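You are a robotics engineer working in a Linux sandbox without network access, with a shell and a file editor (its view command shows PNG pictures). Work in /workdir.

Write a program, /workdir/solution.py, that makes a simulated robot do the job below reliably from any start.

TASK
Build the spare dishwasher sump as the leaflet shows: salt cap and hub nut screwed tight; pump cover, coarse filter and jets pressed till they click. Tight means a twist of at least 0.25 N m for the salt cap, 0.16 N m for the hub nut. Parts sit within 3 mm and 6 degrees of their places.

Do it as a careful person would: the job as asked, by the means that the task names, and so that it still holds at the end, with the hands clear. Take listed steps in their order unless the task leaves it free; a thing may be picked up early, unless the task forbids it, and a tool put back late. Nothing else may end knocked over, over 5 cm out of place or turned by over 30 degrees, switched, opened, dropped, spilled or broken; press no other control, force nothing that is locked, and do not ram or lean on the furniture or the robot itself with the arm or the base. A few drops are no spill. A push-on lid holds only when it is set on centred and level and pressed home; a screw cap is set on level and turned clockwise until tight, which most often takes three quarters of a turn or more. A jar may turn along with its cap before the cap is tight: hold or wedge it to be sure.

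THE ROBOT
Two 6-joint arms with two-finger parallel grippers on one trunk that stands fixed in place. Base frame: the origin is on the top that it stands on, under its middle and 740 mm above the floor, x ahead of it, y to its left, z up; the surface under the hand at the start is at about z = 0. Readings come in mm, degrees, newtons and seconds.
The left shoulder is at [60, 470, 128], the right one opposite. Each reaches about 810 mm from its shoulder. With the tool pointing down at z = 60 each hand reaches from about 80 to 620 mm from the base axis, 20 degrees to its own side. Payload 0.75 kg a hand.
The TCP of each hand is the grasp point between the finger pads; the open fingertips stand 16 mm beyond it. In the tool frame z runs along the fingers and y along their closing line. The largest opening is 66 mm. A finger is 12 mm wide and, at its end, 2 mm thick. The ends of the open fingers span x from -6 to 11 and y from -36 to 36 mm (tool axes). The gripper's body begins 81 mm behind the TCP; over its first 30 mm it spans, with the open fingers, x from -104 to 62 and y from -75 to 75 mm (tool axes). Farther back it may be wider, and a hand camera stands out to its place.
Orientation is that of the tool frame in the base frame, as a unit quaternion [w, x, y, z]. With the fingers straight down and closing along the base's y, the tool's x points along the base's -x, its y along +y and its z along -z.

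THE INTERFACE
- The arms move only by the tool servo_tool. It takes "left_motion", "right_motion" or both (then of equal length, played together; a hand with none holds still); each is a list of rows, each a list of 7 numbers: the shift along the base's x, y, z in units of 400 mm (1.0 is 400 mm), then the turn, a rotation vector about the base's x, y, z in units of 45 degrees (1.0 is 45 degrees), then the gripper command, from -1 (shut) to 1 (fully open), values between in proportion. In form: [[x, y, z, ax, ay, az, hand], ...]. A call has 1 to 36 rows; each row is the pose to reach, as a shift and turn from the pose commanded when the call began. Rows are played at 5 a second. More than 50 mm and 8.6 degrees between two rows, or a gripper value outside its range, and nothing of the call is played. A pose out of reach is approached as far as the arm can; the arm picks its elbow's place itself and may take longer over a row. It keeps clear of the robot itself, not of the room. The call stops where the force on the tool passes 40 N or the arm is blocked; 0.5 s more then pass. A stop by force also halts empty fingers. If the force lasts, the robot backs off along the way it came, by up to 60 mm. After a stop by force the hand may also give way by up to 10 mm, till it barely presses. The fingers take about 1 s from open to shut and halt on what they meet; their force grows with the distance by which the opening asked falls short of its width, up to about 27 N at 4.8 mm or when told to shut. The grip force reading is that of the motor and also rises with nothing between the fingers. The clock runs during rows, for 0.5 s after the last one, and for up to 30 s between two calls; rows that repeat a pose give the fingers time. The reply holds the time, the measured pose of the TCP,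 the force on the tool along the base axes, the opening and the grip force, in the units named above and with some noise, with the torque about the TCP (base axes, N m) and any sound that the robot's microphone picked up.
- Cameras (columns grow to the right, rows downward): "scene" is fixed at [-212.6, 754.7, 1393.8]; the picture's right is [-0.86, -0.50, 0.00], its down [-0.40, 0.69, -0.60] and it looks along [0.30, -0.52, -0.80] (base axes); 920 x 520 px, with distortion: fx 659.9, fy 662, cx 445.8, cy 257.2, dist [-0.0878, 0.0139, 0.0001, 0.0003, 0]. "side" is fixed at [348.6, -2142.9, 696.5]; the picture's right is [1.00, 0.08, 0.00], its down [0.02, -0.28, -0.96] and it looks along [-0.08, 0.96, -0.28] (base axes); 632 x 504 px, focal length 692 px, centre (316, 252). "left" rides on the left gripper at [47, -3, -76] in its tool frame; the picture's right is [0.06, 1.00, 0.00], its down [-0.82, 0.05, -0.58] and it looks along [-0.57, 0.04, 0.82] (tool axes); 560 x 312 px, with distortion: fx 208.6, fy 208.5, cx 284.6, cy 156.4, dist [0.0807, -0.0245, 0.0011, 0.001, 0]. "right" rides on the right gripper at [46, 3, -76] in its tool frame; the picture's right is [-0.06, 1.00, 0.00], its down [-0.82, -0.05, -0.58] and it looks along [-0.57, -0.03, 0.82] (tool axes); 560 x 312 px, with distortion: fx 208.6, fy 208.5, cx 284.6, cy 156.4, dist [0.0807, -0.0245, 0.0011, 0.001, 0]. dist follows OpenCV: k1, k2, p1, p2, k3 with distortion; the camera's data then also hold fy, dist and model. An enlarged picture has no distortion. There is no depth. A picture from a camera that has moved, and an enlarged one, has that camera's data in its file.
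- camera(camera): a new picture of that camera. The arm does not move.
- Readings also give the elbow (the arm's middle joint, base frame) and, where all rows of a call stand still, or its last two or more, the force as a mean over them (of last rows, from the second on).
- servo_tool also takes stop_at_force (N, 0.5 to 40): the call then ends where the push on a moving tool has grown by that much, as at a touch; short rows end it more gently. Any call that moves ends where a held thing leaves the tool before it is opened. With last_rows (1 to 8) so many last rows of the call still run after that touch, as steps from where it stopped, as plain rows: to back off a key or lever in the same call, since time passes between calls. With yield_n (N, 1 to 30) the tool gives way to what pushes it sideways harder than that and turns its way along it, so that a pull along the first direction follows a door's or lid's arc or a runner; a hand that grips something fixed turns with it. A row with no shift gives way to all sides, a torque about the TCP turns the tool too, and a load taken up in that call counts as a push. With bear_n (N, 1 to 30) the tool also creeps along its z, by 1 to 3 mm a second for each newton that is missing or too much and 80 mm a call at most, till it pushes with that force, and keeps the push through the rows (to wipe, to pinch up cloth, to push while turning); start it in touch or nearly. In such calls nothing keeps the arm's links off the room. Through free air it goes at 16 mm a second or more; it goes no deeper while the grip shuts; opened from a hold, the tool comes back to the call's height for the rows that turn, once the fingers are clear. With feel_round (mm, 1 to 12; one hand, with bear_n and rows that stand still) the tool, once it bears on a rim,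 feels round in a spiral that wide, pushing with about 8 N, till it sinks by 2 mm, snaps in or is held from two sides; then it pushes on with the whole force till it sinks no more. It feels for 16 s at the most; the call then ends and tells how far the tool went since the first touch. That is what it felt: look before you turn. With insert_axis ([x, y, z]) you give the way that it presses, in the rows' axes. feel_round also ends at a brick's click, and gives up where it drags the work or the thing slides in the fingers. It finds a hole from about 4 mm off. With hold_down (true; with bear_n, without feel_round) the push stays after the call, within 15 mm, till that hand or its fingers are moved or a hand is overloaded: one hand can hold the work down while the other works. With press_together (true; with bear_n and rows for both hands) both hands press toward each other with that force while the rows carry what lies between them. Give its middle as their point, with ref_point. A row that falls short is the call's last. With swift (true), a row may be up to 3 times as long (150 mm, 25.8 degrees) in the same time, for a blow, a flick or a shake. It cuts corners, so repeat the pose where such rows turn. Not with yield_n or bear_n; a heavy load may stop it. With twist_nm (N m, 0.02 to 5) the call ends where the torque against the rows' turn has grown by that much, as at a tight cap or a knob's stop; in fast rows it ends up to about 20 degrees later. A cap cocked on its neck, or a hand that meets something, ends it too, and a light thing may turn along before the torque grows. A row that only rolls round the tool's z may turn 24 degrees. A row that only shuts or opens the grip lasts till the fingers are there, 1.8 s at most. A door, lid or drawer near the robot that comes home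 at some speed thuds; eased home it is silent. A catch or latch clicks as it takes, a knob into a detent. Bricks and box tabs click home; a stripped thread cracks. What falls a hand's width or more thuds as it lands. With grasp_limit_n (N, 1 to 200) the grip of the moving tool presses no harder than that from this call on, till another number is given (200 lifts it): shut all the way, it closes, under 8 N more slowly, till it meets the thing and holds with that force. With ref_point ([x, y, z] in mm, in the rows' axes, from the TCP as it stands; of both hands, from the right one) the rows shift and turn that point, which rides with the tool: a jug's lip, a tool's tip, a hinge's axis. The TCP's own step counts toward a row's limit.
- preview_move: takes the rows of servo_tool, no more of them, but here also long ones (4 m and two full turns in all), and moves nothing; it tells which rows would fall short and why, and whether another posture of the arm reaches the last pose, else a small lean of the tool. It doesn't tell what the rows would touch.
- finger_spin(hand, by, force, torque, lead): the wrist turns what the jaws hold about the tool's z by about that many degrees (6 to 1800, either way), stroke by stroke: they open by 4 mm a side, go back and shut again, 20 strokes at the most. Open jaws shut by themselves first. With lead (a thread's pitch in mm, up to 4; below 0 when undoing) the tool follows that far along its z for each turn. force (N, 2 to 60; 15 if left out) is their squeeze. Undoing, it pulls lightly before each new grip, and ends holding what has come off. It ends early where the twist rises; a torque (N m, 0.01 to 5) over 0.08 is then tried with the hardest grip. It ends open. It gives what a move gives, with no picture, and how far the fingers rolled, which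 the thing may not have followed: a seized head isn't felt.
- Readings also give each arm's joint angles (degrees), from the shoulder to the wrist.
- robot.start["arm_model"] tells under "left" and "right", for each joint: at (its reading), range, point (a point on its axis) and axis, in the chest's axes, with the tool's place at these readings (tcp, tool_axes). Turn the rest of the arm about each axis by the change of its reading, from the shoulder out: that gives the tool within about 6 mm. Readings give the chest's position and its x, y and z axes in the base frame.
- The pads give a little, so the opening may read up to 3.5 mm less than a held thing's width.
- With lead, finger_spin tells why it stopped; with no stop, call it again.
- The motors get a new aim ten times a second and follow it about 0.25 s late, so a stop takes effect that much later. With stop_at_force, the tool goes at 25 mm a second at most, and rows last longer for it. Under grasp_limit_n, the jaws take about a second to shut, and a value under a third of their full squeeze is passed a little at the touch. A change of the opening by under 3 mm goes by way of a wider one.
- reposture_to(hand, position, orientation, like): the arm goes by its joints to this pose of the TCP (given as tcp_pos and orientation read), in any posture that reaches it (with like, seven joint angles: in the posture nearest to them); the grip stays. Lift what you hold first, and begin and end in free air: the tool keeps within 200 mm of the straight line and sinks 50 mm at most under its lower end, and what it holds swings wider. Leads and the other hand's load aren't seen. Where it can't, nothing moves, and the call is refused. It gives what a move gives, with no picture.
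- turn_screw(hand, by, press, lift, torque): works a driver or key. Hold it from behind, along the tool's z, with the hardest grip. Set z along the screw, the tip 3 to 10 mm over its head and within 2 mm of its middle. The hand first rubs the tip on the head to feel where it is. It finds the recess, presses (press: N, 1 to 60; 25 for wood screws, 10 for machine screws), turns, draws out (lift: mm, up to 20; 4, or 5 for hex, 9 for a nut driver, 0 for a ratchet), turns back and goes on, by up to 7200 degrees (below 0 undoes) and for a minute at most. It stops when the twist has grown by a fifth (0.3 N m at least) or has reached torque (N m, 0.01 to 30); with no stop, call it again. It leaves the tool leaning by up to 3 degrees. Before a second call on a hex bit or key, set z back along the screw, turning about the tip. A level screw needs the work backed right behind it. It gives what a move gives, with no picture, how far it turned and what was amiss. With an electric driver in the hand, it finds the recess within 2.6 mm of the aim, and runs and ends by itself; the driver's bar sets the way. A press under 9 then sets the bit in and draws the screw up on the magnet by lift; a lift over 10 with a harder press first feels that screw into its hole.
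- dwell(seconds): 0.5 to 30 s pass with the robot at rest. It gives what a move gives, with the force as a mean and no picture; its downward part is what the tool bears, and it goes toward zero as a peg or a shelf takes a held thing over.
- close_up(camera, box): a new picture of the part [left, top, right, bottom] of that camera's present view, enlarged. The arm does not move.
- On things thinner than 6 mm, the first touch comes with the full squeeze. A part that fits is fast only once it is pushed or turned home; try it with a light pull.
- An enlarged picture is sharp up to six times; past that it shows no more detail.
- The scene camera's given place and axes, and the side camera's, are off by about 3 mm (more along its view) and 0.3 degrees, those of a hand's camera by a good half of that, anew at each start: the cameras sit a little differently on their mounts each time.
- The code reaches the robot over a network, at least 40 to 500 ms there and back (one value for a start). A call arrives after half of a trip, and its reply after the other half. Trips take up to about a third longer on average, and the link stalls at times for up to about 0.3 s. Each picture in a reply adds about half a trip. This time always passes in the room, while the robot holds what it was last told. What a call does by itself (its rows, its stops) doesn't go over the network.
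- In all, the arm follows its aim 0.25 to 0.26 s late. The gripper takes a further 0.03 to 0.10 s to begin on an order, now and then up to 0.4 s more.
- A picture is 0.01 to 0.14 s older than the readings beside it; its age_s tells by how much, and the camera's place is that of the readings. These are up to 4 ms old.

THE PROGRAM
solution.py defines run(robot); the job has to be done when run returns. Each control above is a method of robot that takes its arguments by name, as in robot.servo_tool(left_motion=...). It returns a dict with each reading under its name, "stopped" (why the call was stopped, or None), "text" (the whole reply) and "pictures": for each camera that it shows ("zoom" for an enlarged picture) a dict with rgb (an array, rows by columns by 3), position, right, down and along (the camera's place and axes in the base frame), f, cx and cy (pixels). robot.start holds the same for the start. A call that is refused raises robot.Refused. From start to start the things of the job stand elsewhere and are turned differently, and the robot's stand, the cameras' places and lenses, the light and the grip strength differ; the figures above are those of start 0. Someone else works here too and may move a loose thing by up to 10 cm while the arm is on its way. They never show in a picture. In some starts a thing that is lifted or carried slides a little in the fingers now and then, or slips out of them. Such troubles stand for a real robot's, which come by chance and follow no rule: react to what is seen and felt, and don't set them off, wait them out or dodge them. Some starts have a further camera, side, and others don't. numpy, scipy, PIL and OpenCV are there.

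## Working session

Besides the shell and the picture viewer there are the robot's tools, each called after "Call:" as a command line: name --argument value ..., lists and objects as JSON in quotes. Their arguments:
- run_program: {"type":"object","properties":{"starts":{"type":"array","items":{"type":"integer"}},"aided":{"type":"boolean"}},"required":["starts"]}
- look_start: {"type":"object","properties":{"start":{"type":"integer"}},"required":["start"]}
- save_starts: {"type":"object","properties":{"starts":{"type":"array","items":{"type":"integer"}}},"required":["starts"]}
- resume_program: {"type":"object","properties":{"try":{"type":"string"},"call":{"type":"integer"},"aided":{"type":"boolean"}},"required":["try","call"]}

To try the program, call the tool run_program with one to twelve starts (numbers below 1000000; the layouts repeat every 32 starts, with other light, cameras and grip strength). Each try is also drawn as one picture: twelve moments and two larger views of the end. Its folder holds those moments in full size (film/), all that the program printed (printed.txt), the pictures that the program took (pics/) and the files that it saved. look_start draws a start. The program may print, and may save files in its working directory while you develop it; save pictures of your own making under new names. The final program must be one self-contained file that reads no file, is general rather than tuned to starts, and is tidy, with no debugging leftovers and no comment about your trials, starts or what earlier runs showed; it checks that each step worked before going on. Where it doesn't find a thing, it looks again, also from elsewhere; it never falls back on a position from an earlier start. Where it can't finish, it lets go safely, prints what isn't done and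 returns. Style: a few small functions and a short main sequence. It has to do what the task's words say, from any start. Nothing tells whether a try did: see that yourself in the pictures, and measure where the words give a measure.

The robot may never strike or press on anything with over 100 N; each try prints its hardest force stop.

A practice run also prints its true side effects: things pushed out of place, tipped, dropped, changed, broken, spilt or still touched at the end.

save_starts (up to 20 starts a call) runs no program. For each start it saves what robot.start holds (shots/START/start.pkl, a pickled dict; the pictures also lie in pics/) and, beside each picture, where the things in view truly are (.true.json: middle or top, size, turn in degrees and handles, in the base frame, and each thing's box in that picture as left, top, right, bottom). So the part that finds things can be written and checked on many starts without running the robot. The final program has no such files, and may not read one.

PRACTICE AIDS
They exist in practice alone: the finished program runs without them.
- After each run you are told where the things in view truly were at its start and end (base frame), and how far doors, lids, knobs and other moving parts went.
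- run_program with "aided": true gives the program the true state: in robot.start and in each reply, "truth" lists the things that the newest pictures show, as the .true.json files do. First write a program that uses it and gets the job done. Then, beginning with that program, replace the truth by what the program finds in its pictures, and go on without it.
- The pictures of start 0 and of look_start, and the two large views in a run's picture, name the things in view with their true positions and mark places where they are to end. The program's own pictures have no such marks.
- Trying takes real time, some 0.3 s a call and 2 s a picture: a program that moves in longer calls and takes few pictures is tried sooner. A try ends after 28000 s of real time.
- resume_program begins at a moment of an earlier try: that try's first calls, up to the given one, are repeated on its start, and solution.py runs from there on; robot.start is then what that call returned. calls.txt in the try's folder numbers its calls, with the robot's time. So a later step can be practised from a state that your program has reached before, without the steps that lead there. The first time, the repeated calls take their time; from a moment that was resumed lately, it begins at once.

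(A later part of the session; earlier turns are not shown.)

View /workdir/tmp/a.png

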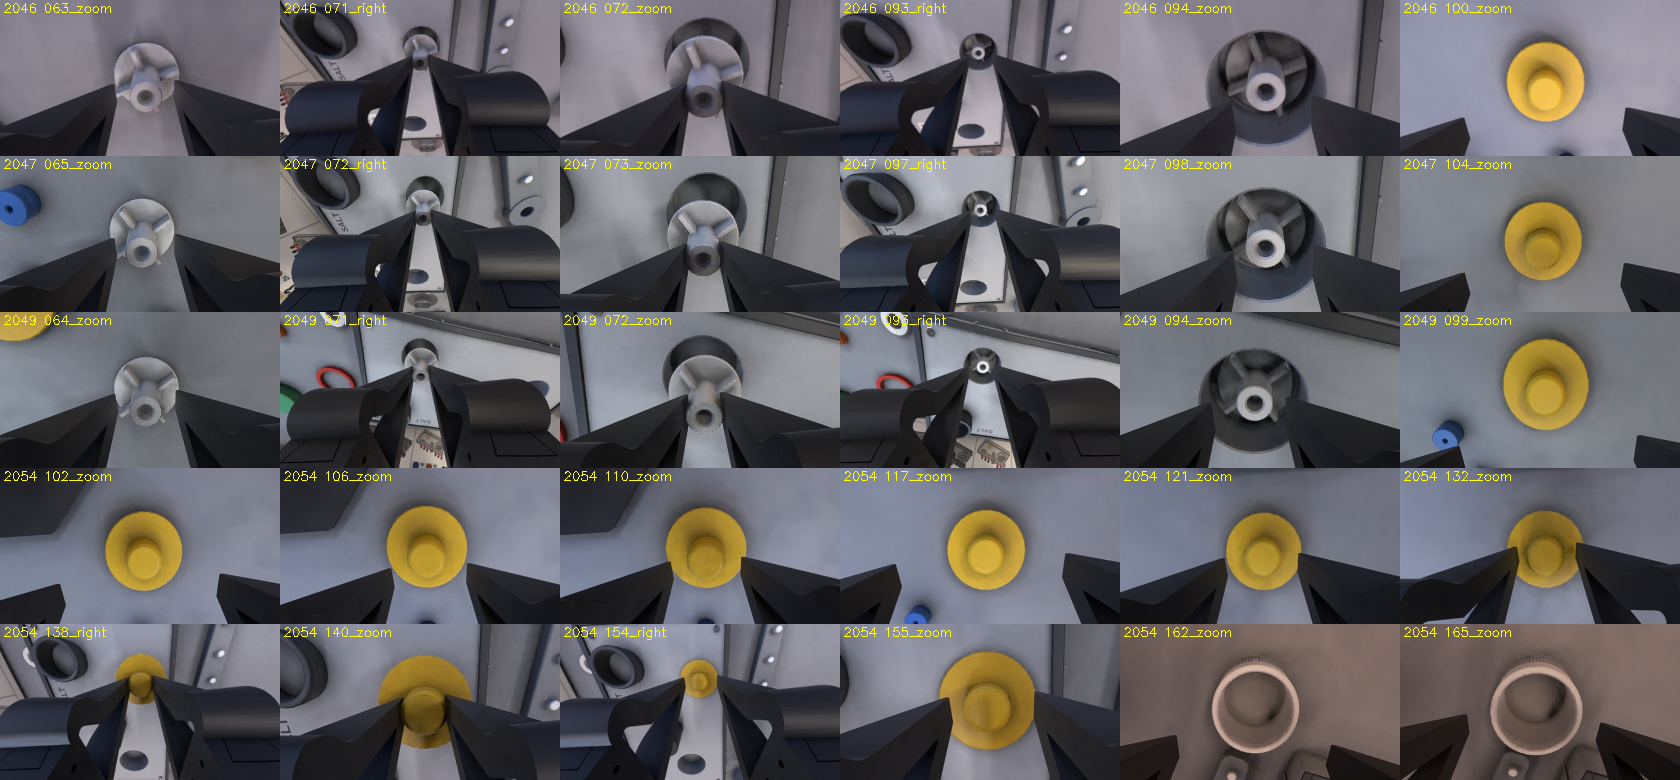

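View /workdir/tmp/b.png

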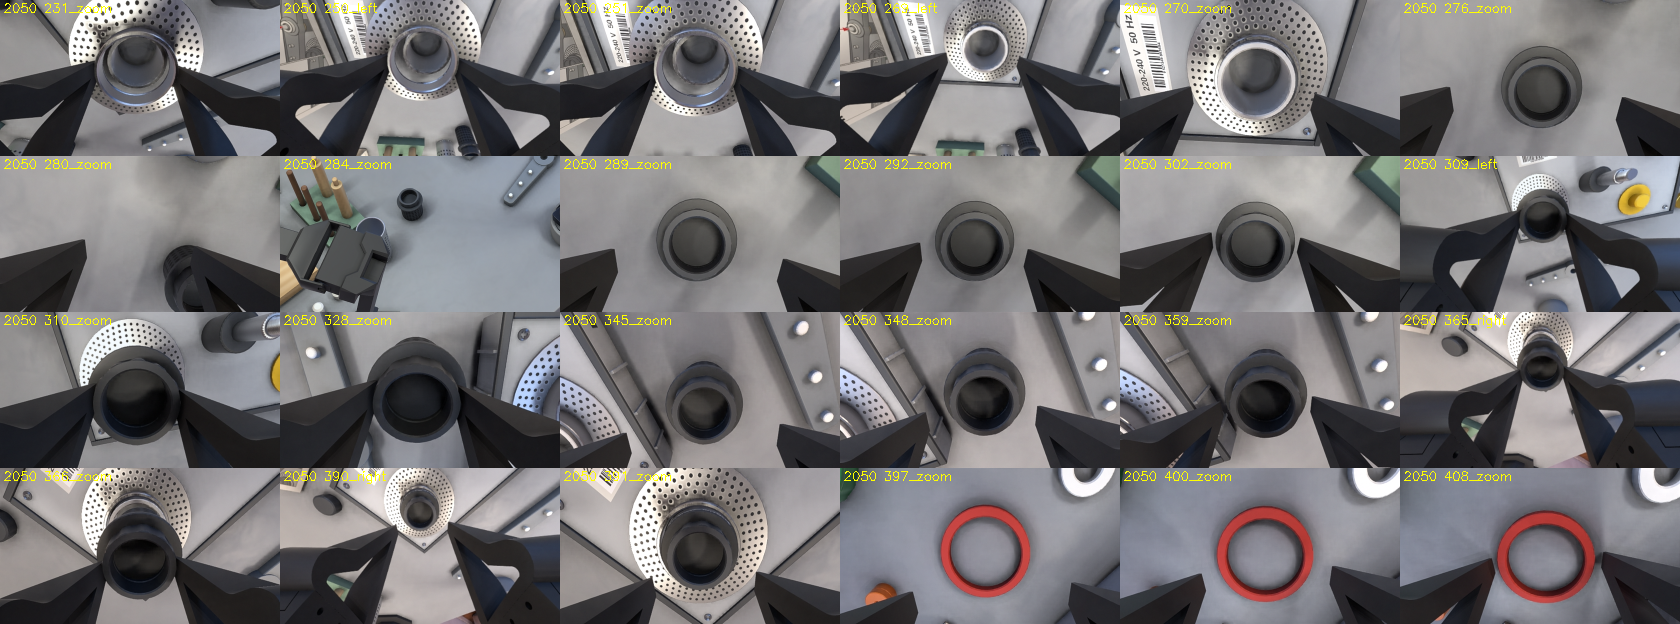

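View /workdir/tmp/c.png

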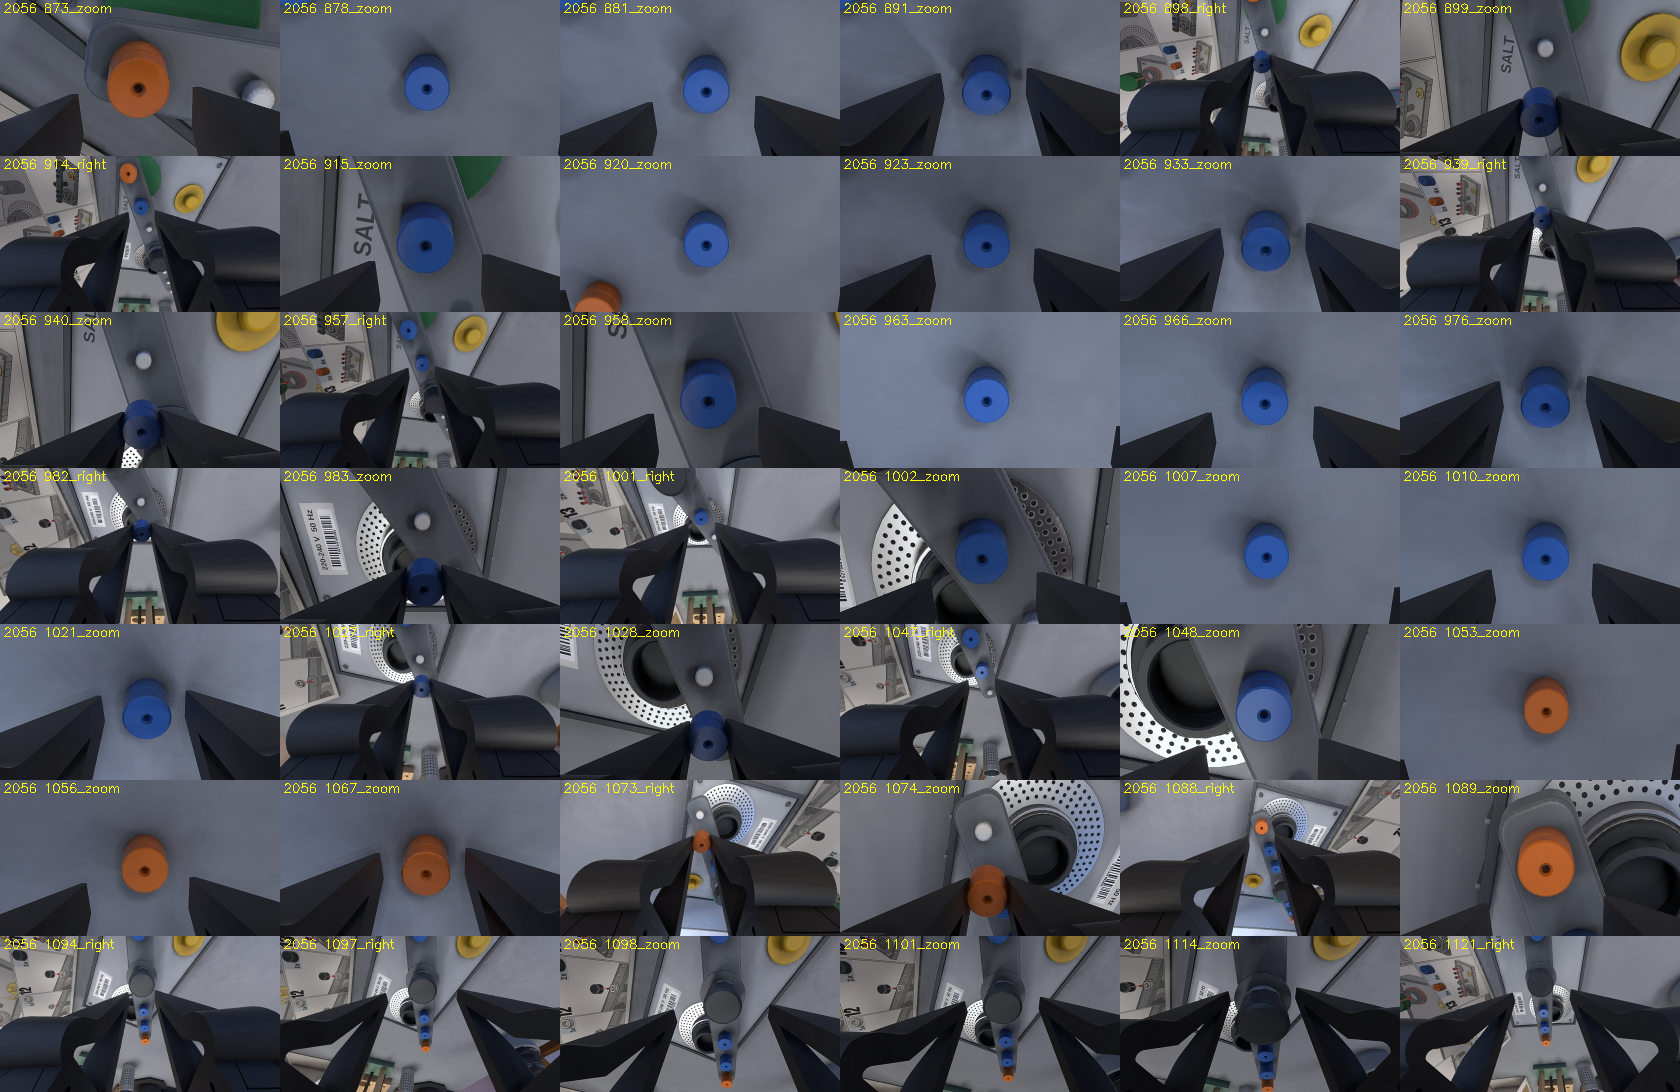

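```bash
cd /workdir && python3 - <<'EOF'
import cv2,glob,numpy as np
F=sorted((f for f in glob.glob('/workdir/runs/049_start2056/pics/*.png') if '/000_' not in f),key=lambda f:int(f.split('/')[-1].split('_')[0]))[-59:-41]
ims=[]
for f in F:
    im=cv2.resize(cv2.imread(f),(280,156),interpolation=cv2.INTER_AREA); cv2.putText(im,f.split('/')[-1][:-4],(3,12),0,0.42,(0,255,255),1); ims.append(im)
cv2.imwrite('/workdir/tmp/a.png',np.vstack([np.hstack(ims[i:i+6]) for i in range(0,18,6)]))
EOF
cmp solution.py tmp/final_d.py && echo "solution.py is the build that was run"; grep -nE "open\(|truth|say\(|pickle|print\(|start [0-9]|run ?0[0-9]" solution.py; wc -l solution.py
```

```text
solution.py is the build that was run
1280:            print(f"Trying again: {trouble}.")
1305:        print(f"Stopped: {trouble}. Not fitted: {', '.join(left) or 'nothing'}.")
1306 solution.py
```

View /workdir/tmp/a.png

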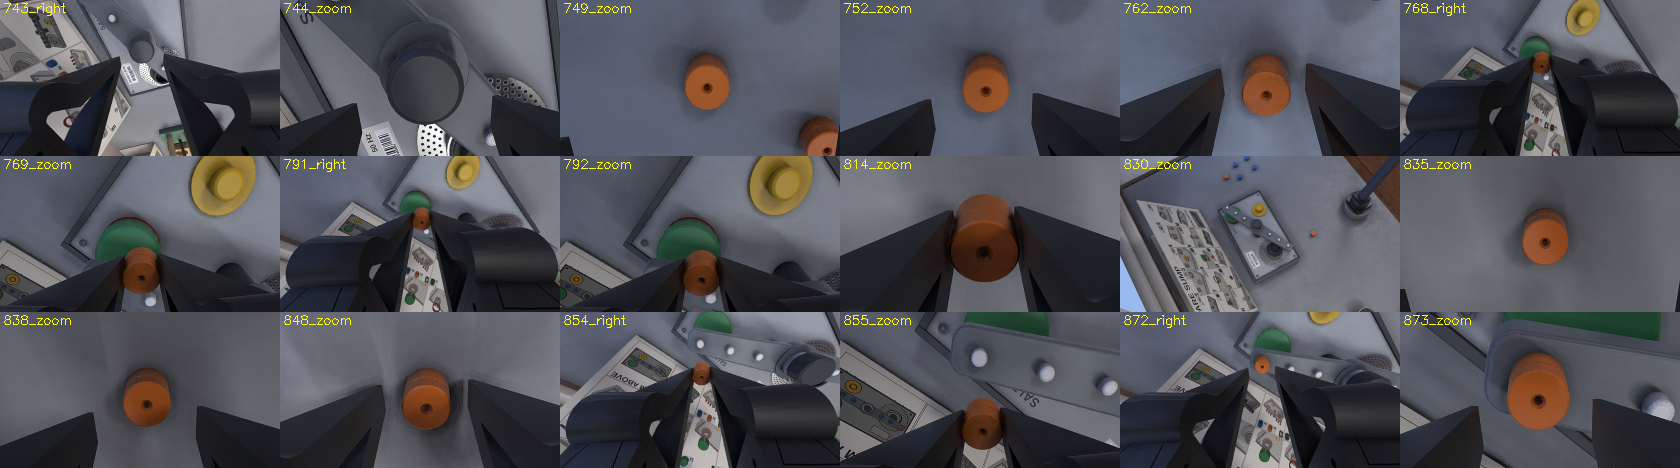

